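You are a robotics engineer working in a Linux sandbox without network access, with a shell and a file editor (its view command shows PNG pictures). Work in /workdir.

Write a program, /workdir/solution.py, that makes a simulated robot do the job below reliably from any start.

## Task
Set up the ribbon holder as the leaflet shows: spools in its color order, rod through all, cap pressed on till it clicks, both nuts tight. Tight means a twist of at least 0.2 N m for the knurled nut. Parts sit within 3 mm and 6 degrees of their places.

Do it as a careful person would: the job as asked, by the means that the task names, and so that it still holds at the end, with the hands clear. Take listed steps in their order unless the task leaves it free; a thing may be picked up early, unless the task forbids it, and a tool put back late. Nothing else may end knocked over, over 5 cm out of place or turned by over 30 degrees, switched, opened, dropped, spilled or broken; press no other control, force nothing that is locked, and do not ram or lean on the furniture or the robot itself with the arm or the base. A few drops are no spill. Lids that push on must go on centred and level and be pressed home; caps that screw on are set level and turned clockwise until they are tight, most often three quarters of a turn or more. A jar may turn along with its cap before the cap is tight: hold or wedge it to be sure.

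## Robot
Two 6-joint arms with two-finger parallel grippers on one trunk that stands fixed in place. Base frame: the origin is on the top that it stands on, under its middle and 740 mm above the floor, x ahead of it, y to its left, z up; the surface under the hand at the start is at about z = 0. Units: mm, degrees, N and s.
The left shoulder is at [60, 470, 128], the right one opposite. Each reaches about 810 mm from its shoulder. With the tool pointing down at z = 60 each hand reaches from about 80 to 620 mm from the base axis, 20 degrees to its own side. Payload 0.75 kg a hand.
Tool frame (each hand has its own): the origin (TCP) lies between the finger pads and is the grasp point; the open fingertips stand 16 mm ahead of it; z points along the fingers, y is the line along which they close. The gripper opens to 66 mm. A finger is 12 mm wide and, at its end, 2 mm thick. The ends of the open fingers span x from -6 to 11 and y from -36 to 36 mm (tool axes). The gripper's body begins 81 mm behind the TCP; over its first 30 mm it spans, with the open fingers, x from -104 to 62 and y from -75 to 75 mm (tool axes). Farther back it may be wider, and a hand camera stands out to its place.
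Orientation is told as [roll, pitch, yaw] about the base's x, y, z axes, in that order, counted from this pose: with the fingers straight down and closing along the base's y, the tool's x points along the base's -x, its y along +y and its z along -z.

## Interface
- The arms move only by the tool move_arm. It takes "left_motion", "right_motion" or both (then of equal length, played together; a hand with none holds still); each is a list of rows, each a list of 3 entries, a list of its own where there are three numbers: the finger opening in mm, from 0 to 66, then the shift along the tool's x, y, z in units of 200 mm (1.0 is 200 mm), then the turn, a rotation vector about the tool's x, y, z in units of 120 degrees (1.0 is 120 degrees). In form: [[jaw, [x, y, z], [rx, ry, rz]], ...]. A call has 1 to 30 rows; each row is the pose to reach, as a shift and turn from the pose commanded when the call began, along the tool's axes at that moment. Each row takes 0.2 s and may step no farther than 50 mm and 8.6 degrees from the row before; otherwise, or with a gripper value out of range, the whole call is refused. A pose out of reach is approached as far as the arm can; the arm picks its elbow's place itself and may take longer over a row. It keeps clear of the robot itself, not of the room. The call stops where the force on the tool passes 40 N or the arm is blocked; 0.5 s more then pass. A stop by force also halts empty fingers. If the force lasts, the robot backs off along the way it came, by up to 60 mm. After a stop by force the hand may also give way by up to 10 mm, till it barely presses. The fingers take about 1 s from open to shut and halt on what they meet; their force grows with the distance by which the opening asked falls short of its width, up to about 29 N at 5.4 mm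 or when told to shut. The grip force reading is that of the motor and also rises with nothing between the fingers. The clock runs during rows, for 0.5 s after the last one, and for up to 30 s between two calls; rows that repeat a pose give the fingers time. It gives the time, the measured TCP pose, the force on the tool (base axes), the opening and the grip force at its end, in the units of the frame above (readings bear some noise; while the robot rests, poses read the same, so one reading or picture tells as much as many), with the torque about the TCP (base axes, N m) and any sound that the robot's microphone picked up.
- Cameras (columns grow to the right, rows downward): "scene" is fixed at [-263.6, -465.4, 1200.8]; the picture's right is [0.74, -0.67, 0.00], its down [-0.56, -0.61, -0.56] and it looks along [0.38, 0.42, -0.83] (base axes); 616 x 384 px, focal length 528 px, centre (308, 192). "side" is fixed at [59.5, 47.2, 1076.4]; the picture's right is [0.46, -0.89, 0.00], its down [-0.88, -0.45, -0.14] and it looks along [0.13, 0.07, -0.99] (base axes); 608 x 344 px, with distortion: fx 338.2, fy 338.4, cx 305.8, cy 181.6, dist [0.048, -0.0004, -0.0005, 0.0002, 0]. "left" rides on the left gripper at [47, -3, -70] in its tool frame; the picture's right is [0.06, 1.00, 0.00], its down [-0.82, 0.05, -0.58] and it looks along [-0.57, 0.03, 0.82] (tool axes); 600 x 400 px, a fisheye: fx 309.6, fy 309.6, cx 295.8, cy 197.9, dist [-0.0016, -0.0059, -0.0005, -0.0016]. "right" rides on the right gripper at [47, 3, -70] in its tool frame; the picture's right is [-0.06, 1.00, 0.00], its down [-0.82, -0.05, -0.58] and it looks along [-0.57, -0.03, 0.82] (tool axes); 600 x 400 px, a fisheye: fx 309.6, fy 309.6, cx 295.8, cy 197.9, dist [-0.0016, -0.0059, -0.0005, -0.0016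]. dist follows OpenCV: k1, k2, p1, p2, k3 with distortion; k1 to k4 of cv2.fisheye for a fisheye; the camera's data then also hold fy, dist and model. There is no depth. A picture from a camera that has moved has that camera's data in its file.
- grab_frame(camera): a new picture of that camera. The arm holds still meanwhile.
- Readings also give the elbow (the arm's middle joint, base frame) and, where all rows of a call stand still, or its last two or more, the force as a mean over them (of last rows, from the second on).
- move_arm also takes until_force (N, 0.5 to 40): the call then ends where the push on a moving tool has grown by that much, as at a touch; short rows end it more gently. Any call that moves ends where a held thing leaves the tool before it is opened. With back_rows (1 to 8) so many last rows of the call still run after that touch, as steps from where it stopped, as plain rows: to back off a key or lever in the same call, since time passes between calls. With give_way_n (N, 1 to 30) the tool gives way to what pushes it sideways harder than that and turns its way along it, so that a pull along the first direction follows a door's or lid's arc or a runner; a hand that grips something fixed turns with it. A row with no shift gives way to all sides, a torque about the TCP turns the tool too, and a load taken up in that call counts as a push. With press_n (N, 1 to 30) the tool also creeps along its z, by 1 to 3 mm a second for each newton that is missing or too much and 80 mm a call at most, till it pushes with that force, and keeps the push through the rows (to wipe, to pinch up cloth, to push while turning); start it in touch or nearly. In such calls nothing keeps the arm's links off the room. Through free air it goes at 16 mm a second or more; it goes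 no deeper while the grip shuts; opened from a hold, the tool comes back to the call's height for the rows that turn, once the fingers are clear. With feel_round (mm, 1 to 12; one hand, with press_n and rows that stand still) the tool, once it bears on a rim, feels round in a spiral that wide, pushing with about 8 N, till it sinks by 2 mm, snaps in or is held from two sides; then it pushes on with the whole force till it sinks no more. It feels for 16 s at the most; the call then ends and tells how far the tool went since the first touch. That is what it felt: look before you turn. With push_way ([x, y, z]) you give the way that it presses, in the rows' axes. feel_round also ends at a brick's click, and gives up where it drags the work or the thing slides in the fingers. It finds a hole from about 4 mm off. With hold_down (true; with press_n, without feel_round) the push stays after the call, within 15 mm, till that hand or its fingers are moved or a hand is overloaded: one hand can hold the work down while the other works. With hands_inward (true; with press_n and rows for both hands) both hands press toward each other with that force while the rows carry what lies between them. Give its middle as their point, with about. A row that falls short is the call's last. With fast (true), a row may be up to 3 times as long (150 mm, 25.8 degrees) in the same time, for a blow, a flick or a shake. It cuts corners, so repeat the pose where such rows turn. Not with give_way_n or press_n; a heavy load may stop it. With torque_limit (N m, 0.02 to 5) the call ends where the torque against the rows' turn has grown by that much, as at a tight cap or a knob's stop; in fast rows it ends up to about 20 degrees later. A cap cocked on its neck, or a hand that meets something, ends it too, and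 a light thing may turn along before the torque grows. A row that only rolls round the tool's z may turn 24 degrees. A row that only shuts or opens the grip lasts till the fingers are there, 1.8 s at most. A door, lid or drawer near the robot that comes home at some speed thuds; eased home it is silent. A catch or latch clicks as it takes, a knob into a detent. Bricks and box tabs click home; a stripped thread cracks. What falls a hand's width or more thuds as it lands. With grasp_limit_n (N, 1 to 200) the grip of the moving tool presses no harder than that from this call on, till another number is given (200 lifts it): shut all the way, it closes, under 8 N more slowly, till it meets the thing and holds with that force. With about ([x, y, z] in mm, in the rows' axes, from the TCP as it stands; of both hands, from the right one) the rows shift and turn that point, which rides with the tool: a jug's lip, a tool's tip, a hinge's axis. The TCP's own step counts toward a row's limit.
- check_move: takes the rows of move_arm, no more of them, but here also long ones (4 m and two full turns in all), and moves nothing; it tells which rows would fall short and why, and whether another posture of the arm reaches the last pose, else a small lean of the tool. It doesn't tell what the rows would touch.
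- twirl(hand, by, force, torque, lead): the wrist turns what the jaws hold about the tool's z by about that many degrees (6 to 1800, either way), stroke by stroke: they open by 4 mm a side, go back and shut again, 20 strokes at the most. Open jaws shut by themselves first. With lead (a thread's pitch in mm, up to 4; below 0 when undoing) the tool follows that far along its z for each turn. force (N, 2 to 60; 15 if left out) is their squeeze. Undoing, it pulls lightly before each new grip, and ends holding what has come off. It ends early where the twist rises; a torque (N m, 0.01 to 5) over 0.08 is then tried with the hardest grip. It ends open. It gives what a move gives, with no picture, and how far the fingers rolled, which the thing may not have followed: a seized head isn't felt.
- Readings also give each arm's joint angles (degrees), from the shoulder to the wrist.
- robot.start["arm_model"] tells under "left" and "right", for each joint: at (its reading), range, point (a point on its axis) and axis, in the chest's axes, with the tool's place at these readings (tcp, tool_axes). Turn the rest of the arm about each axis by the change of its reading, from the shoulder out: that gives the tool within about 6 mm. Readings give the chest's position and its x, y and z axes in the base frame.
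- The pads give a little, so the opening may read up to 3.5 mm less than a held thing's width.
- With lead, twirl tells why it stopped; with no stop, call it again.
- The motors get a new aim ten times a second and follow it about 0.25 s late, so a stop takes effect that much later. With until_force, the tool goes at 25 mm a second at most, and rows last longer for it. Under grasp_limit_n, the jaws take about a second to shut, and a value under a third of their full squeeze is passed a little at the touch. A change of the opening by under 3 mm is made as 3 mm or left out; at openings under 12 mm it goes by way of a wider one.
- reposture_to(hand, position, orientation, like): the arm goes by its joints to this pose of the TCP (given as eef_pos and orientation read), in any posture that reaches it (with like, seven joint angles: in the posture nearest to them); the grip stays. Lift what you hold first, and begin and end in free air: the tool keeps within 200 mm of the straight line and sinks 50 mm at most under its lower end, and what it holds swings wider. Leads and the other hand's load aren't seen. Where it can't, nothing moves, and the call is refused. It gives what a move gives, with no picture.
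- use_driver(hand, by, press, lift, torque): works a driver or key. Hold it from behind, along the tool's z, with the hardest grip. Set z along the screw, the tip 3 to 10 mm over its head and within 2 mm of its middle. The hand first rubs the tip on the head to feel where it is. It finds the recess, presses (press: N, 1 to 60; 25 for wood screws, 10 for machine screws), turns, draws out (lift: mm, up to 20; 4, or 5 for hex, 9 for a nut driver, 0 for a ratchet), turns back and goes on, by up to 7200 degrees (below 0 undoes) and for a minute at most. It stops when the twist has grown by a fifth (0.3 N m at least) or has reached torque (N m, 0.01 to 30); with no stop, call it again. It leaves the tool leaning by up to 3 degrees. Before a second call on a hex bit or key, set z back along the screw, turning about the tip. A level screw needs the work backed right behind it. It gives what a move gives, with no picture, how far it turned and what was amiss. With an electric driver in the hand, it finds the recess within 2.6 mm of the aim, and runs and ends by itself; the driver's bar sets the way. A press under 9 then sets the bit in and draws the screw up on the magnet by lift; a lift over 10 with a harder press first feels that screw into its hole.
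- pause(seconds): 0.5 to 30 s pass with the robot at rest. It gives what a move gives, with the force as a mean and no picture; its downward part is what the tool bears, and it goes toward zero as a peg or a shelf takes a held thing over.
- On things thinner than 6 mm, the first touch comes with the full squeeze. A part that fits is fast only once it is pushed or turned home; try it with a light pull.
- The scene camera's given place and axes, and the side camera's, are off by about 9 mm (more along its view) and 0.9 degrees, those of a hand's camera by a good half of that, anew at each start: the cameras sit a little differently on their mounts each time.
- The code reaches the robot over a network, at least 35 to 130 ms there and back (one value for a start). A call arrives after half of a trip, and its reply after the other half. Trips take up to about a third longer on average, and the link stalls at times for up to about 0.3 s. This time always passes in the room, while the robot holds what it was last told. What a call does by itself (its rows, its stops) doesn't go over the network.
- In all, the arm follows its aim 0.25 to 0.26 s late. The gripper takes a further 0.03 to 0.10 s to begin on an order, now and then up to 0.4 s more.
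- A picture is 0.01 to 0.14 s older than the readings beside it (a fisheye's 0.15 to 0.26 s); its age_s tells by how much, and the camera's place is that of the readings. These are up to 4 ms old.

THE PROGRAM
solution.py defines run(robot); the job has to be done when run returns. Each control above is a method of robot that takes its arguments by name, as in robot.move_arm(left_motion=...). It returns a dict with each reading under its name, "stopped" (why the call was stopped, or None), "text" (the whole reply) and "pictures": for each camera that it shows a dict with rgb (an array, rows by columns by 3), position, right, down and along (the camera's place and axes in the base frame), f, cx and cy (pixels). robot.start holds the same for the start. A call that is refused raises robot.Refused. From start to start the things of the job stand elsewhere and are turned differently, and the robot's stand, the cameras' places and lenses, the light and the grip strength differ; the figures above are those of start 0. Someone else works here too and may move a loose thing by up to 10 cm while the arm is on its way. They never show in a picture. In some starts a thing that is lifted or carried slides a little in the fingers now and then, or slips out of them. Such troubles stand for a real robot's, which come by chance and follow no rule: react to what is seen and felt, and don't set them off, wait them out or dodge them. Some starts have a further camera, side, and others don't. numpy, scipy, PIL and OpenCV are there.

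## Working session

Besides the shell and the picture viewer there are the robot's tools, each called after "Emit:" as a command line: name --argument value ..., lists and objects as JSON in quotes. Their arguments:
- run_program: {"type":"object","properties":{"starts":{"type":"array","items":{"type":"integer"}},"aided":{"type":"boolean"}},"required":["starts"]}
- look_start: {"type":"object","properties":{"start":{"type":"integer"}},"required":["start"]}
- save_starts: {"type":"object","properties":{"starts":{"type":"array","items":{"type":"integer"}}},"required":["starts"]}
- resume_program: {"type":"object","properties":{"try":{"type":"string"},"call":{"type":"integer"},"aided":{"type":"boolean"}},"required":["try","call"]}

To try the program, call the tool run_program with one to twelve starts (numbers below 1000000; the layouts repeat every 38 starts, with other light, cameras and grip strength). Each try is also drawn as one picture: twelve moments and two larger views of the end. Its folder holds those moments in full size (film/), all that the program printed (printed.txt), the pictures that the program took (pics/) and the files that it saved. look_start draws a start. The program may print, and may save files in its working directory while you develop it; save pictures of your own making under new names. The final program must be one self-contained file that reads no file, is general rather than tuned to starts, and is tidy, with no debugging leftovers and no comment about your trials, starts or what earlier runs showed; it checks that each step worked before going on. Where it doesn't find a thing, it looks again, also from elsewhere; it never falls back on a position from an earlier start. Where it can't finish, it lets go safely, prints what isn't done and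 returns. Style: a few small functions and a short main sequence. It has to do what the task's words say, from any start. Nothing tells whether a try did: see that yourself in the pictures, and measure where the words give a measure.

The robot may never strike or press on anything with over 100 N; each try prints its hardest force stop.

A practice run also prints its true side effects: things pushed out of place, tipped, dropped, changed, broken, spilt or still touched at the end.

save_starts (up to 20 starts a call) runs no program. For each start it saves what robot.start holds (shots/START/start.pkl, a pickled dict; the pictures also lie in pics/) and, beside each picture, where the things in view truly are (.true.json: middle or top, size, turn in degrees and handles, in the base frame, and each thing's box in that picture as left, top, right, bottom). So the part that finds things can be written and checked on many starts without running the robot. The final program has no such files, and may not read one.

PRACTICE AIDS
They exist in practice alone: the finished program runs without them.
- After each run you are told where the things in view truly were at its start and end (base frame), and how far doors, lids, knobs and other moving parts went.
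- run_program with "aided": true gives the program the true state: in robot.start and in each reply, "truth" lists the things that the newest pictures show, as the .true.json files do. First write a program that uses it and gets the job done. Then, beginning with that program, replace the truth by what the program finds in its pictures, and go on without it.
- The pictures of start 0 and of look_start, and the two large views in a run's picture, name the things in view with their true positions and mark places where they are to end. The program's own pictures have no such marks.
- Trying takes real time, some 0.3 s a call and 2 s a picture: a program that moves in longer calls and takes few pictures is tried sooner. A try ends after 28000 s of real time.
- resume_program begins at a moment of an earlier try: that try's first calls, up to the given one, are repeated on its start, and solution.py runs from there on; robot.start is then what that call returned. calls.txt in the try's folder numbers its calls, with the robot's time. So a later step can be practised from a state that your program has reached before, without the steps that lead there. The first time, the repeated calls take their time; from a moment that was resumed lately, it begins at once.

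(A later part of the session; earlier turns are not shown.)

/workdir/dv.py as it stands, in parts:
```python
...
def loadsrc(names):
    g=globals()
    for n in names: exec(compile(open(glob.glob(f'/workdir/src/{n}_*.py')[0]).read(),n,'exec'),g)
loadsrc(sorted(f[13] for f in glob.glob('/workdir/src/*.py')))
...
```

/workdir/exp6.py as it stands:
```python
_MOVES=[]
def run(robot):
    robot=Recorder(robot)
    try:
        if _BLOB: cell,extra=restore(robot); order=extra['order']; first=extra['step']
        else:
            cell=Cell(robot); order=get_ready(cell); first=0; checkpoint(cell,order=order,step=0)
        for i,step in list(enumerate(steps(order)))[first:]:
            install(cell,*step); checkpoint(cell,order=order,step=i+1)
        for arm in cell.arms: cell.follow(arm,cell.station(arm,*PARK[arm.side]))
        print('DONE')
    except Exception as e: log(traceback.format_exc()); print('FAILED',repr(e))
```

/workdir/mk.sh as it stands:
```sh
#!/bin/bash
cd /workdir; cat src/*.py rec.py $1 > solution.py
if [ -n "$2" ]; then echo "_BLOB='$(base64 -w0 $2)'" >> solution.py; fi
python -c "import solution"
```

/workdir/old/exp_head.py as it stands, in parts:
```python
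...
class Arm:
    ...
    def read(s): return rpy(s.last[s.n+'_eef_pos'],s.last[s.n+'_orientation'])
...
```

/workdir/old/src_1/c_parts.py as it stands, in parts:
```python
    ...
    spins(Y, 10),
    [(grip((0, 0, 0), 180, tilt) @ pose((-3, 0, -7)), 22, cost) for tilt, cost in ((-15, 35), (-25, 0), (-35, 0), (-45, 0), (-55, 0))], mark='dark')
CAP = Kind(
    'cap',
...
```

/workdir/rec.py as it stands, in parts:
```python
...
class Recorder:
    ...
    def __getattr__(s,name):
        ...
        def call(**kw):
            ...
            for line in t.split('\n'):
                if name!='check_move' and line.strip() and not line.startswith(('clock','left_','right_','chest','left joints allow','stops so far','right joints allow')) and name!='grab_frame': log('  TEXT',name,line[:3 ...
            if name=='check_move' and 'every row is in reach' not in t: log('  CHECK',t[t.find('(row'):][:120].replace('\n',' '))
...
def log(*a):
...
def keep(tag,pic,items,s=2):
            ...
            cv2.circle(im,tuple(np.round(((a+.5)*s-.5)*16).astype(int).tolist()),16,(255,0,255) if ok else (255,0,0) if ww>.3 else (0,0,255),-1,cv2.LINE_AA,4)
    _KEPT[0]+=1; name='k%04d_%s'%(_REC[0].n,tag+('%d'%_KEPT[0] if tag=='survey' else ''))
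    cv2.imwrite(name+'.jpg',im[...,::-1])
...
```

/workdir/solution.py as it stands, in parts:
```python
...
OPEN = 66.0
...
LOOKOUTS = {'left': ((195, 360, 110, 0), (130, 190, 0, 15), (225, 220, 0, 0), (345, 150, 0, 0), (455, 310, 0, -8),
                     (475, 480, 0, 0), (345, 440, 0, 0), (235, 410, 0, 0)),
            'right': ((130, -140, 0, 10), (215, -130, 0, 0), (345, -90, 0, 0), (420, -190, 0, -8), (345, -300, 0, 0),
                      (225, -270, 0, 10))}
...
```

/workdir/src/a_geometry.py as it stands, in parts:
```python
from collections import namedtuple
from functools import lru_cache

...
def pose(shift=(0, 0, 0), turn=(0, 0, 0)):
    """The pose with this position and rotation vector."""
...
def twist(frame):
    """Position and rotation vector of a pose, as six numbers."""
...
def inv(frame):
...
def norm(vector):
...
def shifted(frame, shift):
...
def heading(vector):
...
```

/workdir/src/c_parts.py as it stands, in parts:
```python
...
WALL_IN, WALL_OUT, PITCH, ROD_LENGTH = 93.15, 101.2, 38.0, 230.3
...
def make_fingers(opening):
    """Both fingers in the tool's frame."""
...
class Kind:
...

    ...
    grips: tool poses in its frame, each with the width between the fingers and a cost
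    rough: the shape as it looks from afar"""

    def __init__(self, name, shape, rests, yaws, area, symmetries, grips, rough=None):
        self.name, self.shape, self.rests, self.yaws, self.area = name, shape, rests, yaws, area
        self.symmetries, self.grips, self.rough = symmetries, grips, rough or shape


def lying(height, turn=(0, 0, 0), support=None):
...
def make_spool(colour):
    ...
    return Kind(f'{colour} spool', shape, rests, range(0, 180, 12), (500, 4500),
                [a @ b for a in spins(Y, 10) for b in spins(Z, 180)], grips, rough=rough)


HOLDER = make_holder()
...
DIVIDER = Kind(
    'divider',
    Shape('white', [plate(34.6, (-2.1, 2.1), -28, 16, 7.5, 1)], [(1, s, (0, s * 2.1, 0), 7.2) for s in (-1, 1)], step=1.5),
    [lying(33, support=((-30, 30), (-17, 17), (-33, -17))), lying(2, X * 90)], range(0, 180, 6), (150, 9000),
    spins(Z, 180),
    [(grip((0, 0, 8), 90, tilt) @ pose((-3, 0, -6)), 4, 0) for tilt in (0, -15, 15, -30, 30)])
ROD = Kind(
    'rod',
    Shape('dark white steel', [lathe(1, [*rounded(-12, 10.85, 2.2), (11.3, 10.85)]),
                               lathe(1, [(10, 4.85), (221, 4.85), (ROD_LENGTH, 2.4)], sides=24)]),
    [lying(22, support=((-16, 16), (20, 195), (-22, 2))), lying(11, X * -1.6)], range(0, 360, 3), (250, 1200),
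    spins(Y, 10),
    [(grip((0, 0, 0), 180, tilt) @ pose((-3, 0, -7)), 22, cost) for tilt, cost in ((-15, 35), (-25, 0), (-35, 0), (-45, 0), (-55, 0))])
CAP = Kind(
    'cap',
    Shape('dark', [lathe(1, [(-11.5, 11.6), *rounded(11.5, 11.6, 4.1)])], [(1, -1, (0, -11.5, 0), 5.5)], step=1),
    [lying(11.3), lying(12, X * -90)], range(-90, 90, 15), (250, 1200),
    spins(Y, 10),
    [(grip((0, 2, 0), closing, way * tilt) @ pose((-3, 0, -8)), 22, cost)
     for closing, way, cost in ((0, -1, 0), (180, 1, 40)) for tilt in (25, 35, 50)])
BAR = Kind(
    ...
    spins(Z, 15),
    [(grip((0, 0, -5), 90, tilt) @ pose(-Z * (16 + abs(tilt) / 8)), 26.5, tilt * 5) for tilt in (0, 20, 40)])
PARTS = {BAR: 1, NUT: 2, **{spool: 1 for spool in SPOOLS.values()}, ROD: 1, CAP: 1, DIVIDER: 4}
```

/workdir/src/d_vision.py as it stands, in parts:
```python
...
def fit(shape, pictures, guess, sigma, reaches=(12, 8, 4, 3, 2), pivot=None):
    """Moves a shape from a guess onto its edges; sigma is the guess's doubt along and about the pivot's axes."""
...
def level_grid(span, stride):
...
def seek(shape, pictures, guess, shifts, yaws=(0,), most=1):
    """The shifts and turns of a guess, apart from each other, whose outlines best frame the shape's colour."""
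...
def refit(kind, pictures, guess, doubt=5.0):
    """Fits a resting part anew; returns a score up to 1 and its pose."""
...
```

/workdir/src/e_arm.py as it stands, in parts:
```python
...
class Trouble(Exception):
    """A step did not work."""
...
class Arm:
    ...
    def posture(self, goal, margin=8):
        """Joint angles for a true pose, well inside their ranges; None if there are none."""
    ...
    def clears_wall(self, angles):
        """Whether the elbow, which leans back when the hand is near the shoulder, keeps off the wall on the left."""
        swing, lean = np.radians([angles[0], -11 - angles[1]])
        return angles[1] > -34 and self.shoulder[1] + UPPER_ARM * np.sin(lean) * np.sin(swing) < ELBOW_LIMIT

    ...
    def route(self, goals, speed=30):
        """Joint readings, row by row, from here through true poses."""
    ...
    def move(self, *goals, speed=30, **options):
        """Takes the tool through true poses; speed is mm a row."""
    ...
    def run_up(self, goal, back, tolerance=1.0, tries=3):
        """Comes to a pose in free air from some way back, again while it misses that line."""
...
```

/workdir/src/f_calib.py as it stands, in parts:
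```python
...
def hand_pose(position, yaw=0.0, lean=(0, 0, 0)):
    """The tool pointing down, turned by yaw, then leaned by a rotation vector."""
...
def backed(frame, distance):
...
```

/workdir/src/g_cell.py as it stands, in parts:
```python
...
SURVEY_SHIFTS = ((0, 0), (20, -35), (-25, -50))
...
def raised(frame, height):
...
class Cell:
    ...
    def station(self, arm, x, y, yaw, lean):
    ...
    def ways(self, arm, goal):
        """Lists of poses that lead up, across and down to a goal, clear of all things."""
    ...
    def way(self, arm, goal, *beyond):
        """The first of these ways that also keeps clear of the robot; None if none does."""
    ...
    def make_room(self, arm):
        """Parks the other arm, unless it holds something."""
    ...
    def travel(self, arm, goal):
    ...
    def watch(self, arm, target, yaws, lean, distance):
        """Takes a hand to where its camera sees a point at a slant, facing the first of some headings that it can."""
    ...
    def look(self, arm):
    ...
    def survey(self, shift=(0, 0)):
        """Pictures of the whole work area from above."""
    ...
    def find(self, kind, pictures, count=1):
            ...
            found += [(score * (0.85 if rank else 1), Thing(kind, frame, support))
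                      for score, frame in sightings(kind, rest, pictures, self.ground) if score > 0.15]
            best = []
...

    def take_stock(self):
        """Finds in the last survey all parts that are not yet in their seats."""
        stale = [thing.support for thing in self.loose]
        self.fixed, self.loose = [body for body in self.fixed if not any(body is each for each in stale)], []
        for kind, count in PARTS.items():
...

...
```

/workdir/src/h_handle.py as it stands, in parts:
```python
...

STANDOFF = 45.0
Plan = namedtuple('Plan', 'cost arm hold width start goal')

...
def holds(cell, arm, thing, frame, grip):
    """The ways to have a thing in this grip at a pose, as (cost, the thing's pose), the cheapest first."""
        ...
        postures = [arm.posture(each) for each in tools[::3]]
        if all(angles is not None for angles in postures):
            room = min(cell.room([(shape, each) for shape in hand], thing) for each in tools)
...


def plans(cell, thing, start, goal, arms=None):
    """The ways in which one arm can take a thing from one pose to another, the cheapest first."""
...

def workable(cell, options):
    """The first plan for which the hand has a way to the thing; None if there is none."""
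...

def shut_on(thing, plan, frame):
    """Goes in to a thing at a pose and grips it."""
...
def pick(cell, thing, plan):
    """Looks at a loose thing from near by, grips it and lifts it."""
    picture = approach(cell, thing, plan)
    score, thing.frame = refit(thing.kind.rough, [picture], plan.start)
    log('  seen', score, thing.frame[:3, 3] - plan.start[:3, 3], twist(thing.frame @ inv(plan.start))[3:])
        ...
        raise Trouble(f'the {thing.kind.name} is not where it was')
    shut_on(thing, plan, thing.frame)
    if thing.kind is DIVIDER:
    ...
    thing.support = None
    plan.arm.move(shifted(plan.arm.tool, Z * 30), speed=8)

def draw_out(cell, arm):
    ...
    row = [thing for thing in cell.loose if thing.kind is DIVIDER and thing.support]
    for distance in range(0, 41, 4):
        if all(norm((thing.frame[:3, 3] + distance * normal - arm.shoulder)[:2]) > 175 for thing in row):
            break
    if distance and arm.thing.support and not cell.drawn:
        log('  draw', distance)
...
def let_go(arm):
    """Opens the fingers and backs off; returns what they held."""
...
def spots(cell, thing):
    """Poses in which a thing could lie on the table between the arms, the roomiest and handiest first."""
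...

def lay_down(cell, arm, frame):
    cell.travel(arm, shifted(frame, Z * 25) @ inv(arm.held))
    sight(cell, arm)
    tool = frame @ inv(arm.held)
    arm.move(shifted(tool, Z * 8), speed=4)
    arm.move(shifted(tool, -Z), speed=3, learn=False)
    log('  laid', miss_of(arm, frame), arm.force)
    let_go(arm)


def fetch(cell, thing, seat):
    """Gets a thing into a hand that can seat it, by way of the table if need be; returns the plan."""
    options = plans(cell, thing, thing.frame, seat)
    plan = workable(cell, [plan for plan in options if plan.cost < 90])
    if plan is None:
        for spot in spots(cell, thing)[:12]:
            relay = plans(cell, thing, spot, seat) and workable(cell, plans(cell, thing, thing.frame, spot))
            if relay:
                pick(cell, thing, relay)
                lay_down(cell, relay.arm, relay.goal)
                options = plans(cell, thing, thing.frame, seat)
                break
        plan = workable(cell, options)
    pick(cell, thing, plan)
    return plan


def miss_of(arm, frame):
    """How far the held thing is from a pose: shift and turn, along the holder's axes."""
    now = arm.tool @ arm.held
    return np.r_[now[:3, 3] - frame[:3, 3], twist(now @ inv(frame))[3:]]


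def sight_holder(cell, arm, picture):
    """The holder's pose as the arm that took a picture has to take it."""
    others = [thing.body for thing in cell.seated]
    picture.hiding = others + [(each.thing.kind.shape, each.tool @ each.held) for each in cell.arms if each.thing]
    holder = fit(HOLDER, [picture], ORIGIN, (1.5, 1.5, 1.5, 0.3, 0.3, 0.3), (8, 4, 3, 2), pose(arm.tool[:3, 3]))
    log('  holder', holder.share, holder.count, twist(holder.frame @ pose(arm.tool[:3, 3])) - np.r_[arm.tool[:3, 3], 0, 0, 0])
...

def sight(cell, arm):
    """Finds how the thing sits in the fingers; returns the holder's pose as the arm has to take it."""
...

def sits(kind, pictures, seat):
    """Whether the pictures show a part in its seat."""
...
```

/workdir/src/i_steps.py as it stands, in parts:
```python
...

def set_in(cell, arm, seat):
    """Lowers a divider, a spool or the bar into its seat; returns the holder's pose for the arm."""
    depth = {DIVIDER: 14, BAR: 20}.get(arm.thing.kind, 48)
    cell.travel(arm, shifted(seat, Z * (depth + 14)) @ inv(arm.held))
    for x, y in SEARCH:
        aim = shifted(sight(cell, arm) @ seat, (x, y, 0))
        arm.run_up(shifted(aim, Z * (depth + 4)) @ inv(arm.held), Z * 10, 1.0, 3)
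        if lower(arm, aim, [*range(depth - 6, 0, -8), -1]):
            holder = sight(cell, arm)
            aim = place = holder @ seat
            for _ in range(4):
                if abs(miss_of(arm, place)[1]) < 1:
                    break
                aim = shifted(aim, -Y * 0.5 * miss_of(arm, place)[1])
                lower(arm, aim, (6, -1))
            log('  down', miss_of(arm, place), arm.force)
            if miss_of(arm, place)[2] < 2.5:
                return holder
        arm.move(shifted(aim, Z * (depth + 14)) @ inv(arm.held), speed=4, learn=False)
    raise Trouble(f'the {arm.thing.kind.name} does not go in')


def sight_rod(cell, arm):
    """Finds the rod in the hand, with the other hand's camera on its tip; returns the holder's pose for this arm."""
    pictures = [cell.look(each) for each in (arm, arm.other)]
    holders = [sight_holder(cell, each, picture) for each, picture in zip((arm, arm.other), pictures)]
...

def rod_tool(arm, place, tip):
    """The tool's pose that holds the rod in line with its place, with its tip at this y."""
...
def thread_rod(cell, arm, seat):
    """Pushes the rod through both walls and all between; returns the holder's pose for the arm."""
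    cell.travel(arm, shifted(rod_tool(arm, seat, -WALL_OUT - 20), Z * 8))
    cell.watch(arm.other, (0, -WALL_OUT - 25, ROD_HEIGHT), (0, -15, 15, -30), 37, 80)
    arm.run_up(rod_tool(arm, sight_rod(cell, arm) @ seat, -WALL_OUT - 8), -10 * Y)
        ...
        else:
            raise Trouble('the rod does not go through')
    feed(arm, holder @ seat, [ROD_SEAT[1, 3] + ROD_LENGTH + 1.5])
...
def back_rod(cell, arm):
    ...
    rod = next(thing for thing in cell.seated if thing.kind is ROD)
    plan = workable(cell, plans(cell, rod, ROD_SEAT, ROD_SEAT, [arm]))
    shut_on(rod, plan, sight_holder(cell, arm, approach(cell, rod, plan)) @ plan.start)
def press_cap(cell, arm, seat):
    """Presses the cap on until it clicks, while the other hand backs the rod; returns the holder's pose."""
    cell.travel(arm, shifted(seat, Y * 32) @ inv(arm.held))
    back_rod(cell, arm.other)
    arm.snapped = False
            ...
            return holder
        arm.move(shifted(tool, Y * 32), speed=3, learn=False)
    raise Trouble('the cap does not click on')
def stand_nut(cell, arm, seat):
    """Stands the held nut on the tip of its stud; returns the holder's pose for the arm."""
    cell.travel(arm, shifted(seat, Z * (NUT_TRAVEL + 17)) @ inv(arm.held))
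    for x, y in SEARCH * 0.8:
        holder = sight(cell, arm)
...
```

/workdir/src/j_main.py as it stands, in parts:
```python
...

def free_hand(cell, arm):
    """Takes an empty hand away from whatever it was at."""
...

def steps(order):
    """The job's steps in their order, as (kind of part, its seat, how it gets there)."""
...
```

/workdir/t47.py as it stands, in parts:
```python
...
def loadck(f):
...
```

```bash
cd /workdir && python - <<'E'
def sub(f,a,b,n=1):
    p='/workdir/src/'+f; s=open(p).read(); assert s.count(a)>=1,(f,a); open(p,'w').write(s.replace(a,b) if n==0 else s.replace(a,b,n))
def between(f,a,b,new):
    p='/workdir/src/'+f; s=open(p).read(); i=s.index(a); j=s.index(b,i) if b else len(s); open(p,'w').write(s[:i]+new+s[j:])
sub('a_geometry.py','from functools import lru_cache','from copy import copy\nfrom functools import lru_cache')
# parts: lead
sub('c_parts.py','''    rough: the shape as it looks from afar"""

    def __init__(self, name, shape, rests, yaws, area, symmetries, grips, rough=None):''','''    lead: the shift from its seat at which putting it in begins
    rough: the shape as it looks from afar"""

    def __init__(self, name, shape, rests, yaws, area, symmetries, grips, lead, rough=None):''')
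sub('c_parts.py',"self.symmetries, self.grips, self.rough = symmetries, grips, rough or shape","self.symmetries, self.grips, self.lead, self.rough = symmetries, grips, lead, rough or shape")
sub('c_parts.py',"grips, rough=rough)","grips, Z * 62, rough)")
sub('c_parts.py',"for tilt in (0, -15, 15, -30, 30)])\nROD","for tilt in (0, -15, 15, -30, 30)], Z * 28)\nROD")
sub('c_parts.py',"(-45, 0), (-55, 0))])","(-45, 0), (-55, 0))],\n    Y * -239 + Z * 8)")
sub('c_parts.py',"for tilt in (25, 35, 50)])","for tilt in (25, 35, 50)], Y * 32)")
sub('c_parts.py',"for tilt in (0, -15, 15, -30, 30)])\nNUT","for tilt in (0, -15, 15, -30, 30)], Z * 34)\nNUT")
sub('c_parts.py',"for tilt in (0, 20, 40)])","for tilt in (0, 20, 40)], Z * 23)")
sub('c_parts.py',"lying(2, X * 90)], range(0, 180, 6)","lying(28), lying(2, X * 90)], range(0, 180, 6)")
sub('g_cell.py',"self.ground) if score > 0.15]","self.ground) if score > 0.12]")
# handling
sub('h_handle.py',"STANDOFF = 45.0","STANDOFF, LIFT, SET_DOWN = 45.0, 30.0, 25.0")
sub('h_handle.py',"if all(angles is not None for angles in postures):","if all(angles is not None and arm.clears_wall(angles) for angles in postures):")
between('h_handle.py','def workable','def shut_on','''def outlook(plan):
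    """The tool's pose for a look before the grip; at a thin thing it looks from a little to one side."""
    tool = backed(plan.start @ plan.hold, STANDOFF)
    outward = np.sign(tool[:3, 1] @ (tool[:3, 3] - plan.arm.shoulder))
    return tool @ pose(Y * outward * (28 if plan.width < 10 else 0))


def carries(cell, thing, plan, lead):
    """Whether an arm, once it has lifted a thing, has a way with it to a shift from its goal."""
    arm = copy(plan.arm)
    arm.angles = arm.posture(shifted(plan.start @ plan.hold, Z * LIFT), 0) - arm.offsets
    arm.thing, arm.held, arm.opening = thing, inv(plan.hold), plan.width
    return any(cell.ways(arm, shifted(plan.goal, lead) @ plan.hold))


def workable(cell, thing, options, lead=None):
    """The first plan with a way to the thing, and with it to a shift from its goal; None if there is none."""
    for plan in options[:12]:
        cell.make_room(plan.arm)
        if lead is None or carries(cell, thing, plan, lead):
            if cell.way(plan.arm, outlook(plan), plan.start @ plan.hold):
                return plan
        log('  refused', plan.arm.side, twist(plan.start @ plan.hold))
    return None


def approach(cell, thing, plan):
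    """Brings the hand before a thing; returns its camera's picture."""
    if plan is None:
        raise Trouble(f'no hand can get at the {thing.kind.name}')
    log('approach', thing.kind.name, plan.arm.side, 'cost', round(plan.cost), twist(plan.start @ plan.hold))
    cell.travel(plan.arm, outlook(plan))
    return cell.look(plan.arm)


''')
between('h_handle.py',"    score, thing.frame = refit(","    shut_on(thing, plan, thing.frame)",'''    guesses = plan.start, seek(thing.kind.rough, [picture], plan.start, level_grid(12, 2), (0, -6, 6))[0]
    score, thing.frame = max((refit(thing.kind, [picture], guess) for guess in guesses), key=lambda each: each[0])
    log('  seen', score, thing.frame[:3, 3] - plan.start[:3, 3], twist(thing.frame @ inv(plan.start))[3:])
    keep('seen', picture, [thing.body])
    if score < 0.12:
        raise Trouble(f'the {thing.kind.name} is not where it was')
''')
sub('h_handle.py',"shifted(plan.arm.tool, Z * 30)","shifted(plan.arm.tool, Z * LIFT)")
between('h_handle.py',"    for distance in range(0, 41, 4):","    if distance and",'''    for distance in range(0, 43, 3):
        places = [thing.frame[:3, 3] + distance * normal for thing in row]
        postures = [arm.posture(hand_pose(place + Z * 66, heading(place - arm.shoulder))) for place in places]
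        if all(norm((place - arm.shoulder)[:2]) > 177 and arm.clears_wall(angles) for place, angles in zip(places, postures)):
            break
''')
between('h_handle.py',"def lay_down","def miss_of",'''def lay_down(cell, arm, frame):
    cell.travel(arm, shifted(frame, Z * SET_DOWN) @ inv(arm.held))
    sight(cell, arm)
    tool = frame @ inv(arm.held)
    arm.move(shifted(tool, Z * 8), speed=4)
    arm.move(shifted(tool, -Z), speed=3, learn=False)
    log('  laid', miss_of(arm, frame), arm.force)
    let_go(arm)


def put_aside(cell, arm):
    """Lays what a hand holds on a free spot of the table."""
    for spot in spots(cell, arm.thing)[:40]:
        for _, frame in holds(cell, arm, arm.thing, spot, (inv(arm.held), arm.opening, 0))[:1]:
            if cell.way(arm, shifted(frame, Z * SET_DOWN) @ inv(arm.held)):
                return lay_down(cell, arm, frame)
    raise Trouble(f'there is no room to lay the {arm.thing.kind.name} down')


def fetch(cell, thing, seat):
    """Brings a thing before its seat, by way of the table if need be; returns the plan."""
    options, lead = plans(cell, thing, thing.frame, seat), thing.kind.lead
    plan = workable(cell, thing, [plan for plan in options if plan.cost < 90], lead)
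    if plan is None:
        for spot in spots(cell, thing)[:12]:
            relay = plans(cell, thing, spot, seat) and workable(cell, thing, plans(cell, thing, thing.frame, spot), Z * SET_DOWN)
            if relay:
                pick(cell, thing, relay)
                lay_down(cell, relay.arm, relay.goal)
                options = plans(cell, thing, thing.frame, seat)
                break
        plan = workable(cell, thing, options, lead)
    pick(cell, thing, plan)
    cell.travel(plan.arm, shifted(plan.goal, lead) @ inv(plan.arm.held))
    return plan


''')
between('h_handle.py',"def sight(cell","def sits",'''def sight(cell, arm, watched=False):
    """Finds how the thing sits in the fingers, if watched with the other hand's camera as well.

    Returns the holder's pose as the arm has to take it."""
    kind, arms = arm.thing.kind, (arm, arm.other)[:1 + watched]
    pictures = [cell.look(each) for each in arms]
    holders = [sight_holder(cell, each, picture) for each, picture in zip(arms, pictures)]
    if watched:
        pictures[1].frame = holders[0] @ inv(holders[1]) @ pictures[1].frame
        pictures[1].hiding = pictures[0].hiding + [(make_fingers(round(arm.opening)), arm.tool)]
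    if kind is ROD and watched:
        fits = [fit(kind.shape, pictures, arm.tool @ droop @ arm.held, (1, 0.5, 1, 1, 2, 1), (5, 4, 3, 2), arm.tool)
                for droop in DROOPS]
        found = max(fits, key=lambda each: each.count)
    else:
        fits = (fit(kind.shape, pictures, arm.tool @ slide @ arm.held, (2, 0.5, 2, 1, 4, 1), (12, 8, 4, 3, 2), arm.tool)
                for slide in SLIDES)
        found = next(fits)
        if watched or found.share < 0.5 and kind is not DIVIDER:
            best = max(fits, key=lambda each: each.count * each.share)
            log('  slides', found.share, found.count, best.share, best.count)
            found = best if best.count * best.share > 1.5 * found.count * found.share and best.share > 0.5 else found
    log('  sight', found.share, found.count, twist(inv(arm.tool) @ found.frame @ inv(arm.held)), 'watched' * watched)
    arm.held = inv(arm.tool) @ found.frame
    for picture in pictures:
        keep('sight' + 'b' * (picture is not pictures[0]), picture, [(kind.shape, found.frame), (HOLDER, holders[0])])
    return holders[0]


''')
sub('h_handle.py',"Plan = namedtuple(","""# how a thing may have moved in the fingers
SLIDES = [pose((x, 0, z), Y * turn) for x in (0, -4, 4, -8, 8) for z in (0, 4, 8, -4) for turn in (0, -10, 10)]
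DROOPS = [pose(turn=Y * turn) for turn in np.arange(-12, 9, 0.75)]
Plan = namedtuple(""")
# steps
between('i_steps.py',"def set_in","def rod_tool",'''def set_in(cell, arm, seat):
    """Lowers a divider, a spool or the bar into its seat; returns the holder's pose for the arm."""
    depth = int(arm.thing.kind.lead[2]) - 14
    for attempt, (x, y) in enumerate(SEARCH):
        if attempt == 1:
            facing = 90 if arm is cell.left else -90
            cell.watch(arm.other, arm.tool[:3, 3], [facing * part for part in (0.8, 1, 0.6, 0.4)], 45, 160)
        aim = shifted(sight(cell, arm, attempt > 0) @ seat, (x, y, 0))
        arm.run_up(shifted(aim, Z * (depth + 4)) @ inv(arm.held), Z * 10, 1.0, 3)
        if lower(arm, aim, [*range(depth - 6, 0, -8), -1]):
            holder = sight(cell, arm, attempt > 0)
            aim = place = holder @ seat
            for _ in range(4):
                if abs(miss_of(arm, place)[1]) < 1:
                    break
                aim = shifted(aim, -Y * 0.5 * miss_of(arm, place)[1])
                lower(arm, aim, (6, -1))
            log('  down', miss_of(arm, place), arm.force)
            if miss_of(arm, place)[2] < 2.5:
                return holder
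        arm.move(shifted(aim, arm.thing.kind.lead) @ inv(arm.held), speed=4, learn=False)
    raise Trouble(f'the {arm.thing.kind.name} does not go in')


''')
sub('i_steps.py',"    cell.travel(arm, shifted(rod_tool(arm, seat, -WALL_OUT - 20), Z * 8))\n","")
sub('i_steps.py',"sight_rod(cell, arm)","sight(cell, arm, True)",0)
sub('i_steps.py',"    cell.travel(arm, shifted(seat, Y * 32) @ inv(arm.held))\n","")
sub('i_steps.py',"arm.move(shifted(tool, Y * 32), speed=3","arm.move(shifted(tool, CAP.lead), speed=3")
sub('i_steps.py',"    cell.travel(arm, shifted(seat, Z * (NUT_TRAVEL + 17)) @ inv(arm.held))\n","")
sub('i_steps.py',"workable(cell, plans(cell, rod, ROD_SEAT, ROD_SEAT, [arm]))","workable(cell, rod, plans(cell, rod, ROD_SEAT, ROD_SEAT, [arm]))")
sub('i_steps.py','''            raise Trouble('the rod does not go through')''','''            feed(arm, holder @ seat, [-WALL_OUT - 20])
            raise Trouble('the rod does not go through')''')
between('j_main.py',"def free_hand","def steps",'''def free_hands(cell):
    """Takes both hands away from whatever they were at, and lays down what they carry."""
    for arm in cell.arms:
        if arm.thing in cell.seated or arm.thing is None and arm.jaw < OPEN:
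            let_go(arm)
        if arm.tool[2, 3] < 110:
            arm.move(raised(arm.tool, min(arm.tool[2, 3] + 40, 110)), speed=10)
    for arm in cell.arms:
        if arm.thing:
            put_aside(cell, arm)


def try_step(cell, kind, seat, action):
    things = [thing for thing in cell.loose if thing.kind is kind]
    if not things:
        raise Trouble(f'no {kind.name} is to be seen')
    thing = max(things, key=lambda each: norm(each.frame[:3, 3] - cell.left.shoulder))
    plan = fetch(cell, thing, seat)
    holder = action(cell, plan.arm, plan.goal)
    let_go(plan.arm)
    if not sits(kind, [cell.look(plan.arm)], holder @ plan.goal):
        log('NOT SEATED')
    thing.frame = plan.goal
    cell.loose.remove(thing)
    cell.seated.append(thing)


def install(cell, *step):
    """Gets a part into its seat; after a mishap it frees the hands, looks over the table and starts anew."""
    for shift in SURVEY_SHIFTS * 2:
        try:
            return try_step(cell, *step)
        except Trouble as trouble:
            log('TROUBLE', trouble)
            free_hands(cell)
            cell.survey(shift)
            cell.take_stock()
    return try_step(cell, *step)


''')
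sub('g_cell.py','''        stale = [thing.support for thing in self.loose]
''','''        for picture in self.views: keep('survey', picture, [], 1)
        stale = [thing.support for thing in self.loose]
''')
# recorder
p='/workdir/rec.py'; s=open(p).read()
s=s.replace("'stops so far','right joints allow'","'stops so far','hardest press','right joints allow'")
s=s.replace("""    _KEPT[0]+=1; name""","""    if tag in('check','seen') and _REC[0].truth and items:
        T=inv(_REC[0].left.base)@items[0][1] if hasattr(_REC[0],'left') else items[0][1]
        th=_REC[0].truth; th=th['things'] if isinstance(th,dict) else th
        log('  TRUTH',[(t['name'].split()[-1],[round(c,1) for c in t['centre']]) for t in th if t['name'] in('small ribbon spool',) and abs(t['centre'][0]-348)<10 and t['centre'][2]>35 and t['centre'][1]>0] if tag=='check' else '') if tag=='check' else 0
    _KEPT[0]+=1; name""")
open(p,'w').write(s)
E
./mk.sh exp6.py; grep -n "truth" -r t4*.py exp*.py | head -5; python - <<'E'
import json,glob
print(json.load(open(glob.glob('/workdir/shots/0/pics/*left.true.json')[0]))['things'][:2]); print(json.load(open(glob.glob('/workdir/shots/0/pics/*left.true.json')[0])).keys())
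E
```

```text
[{'name': 'spool divider', 'centre': [158.0, 368.0, 27.0], 'size': [4.0, 69.0, 44.0], 'yaw': -61.0, 'tilt': 0, 'foot_top_z': [5.0, 49.0], 'box': [335, -146, 393, -71]}, {'name': 'spool divider', 'centre': [174.0, 338.0, 27.0], 'size': [4.0, 69.0, 44.0], 'yaw': -61.0, 'tilt': 0, 'foot_top_z': [5.0, 49.0], 'box': [305, -135, 353, -63]}]
dict_keys(['time_s', 'things'])
```

```bash
cd /workdir && python - <<'E'
def sub(f,a,b,n=1):
    p='/workdir/src/'+f; s=open(p).read(); assert s.count(a)>=1,(f,a); open(p,'w').write(s.replace(a,b) if n==0 else s.replace(a,b,n))
sub('e_arm.py','''        swing, lean = np.radians([angles[0], -11 - angles[1]])
        return angles[1] > -34 and self''','''        if angles is None or angles[1] < -34:
            return False
        swing, lean = np.radians([angles[0], -11 - angles[1]])
        return self''')
sub('h_handle.py',"if all(angles is not None and arm.clears_wall(angles) for angles in postures):","if all(arm.clears_wall(angles) for angles in postures):")
E
./mk.sh exp6.py; cat > t61.py <<'E'
from t47 import *
import time
cell=loadck('runs/030_start1/ck0113.pkl'); L=cell.left
for sh in SURVEY_SHIFTS:
  for arm in cell.arms:
    for x,y,yaw,lean in LOOKOUTS[arm.side]:
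        g=cell.station(arm,x+sh[0],y+sh[1],yaw,lean); w=cell.way(arm,g)
        if w is None: print('no way',arm.side,x,y,sh)
        else: arm.angles=arm.route(w)[-1]
for f in ('runs/030_start8/ck0212.pkl','runs/030_start5/ck0185.pkl',sorted(glob.glob('runs/030_start1/ck*'))[-1]):
    cell=loadck(f); cell.make_room=lambda a:0
    th=[t for t in cell.loose if t.kind is DIVIDER] or [t for t in cell.loose if 'spool' in t.kind.name]; th=th[0]
    seat=pose((0,57,38)) if th.kind is DIVIDER else pose((0,-76,38))
    t=time.time(); p=workable(cell,th,plans(cell,th,th.frame,seat),th.kind.lead); print(f,p and (p.arm.side,p.cost,twist(p.start@p.hold)),time.time()-t)
E
python t61.py
```

```text
runs/030_start8/ck0212.pkl ('left', np.float64(5.789829060628058), array([-265.71,  168.93,   45.8 ,  175.36,   40.58,   -0.02])) 1.5194032192230225
runs/030_start5/ck0185.pkl ('left', np.float64(4.504860262770627), array([-180.47,  210.64,   46.87,   21.01,  178.76,    0.03])) 1.3645789623260498
runs/030_start1/ck0409.pkl ('left', np.float64(17.817398830311845), array([-167.19, -201.9 ,   38.97,  115.92, -137.7 ,   -0.  ])) 4.933481216430664
```

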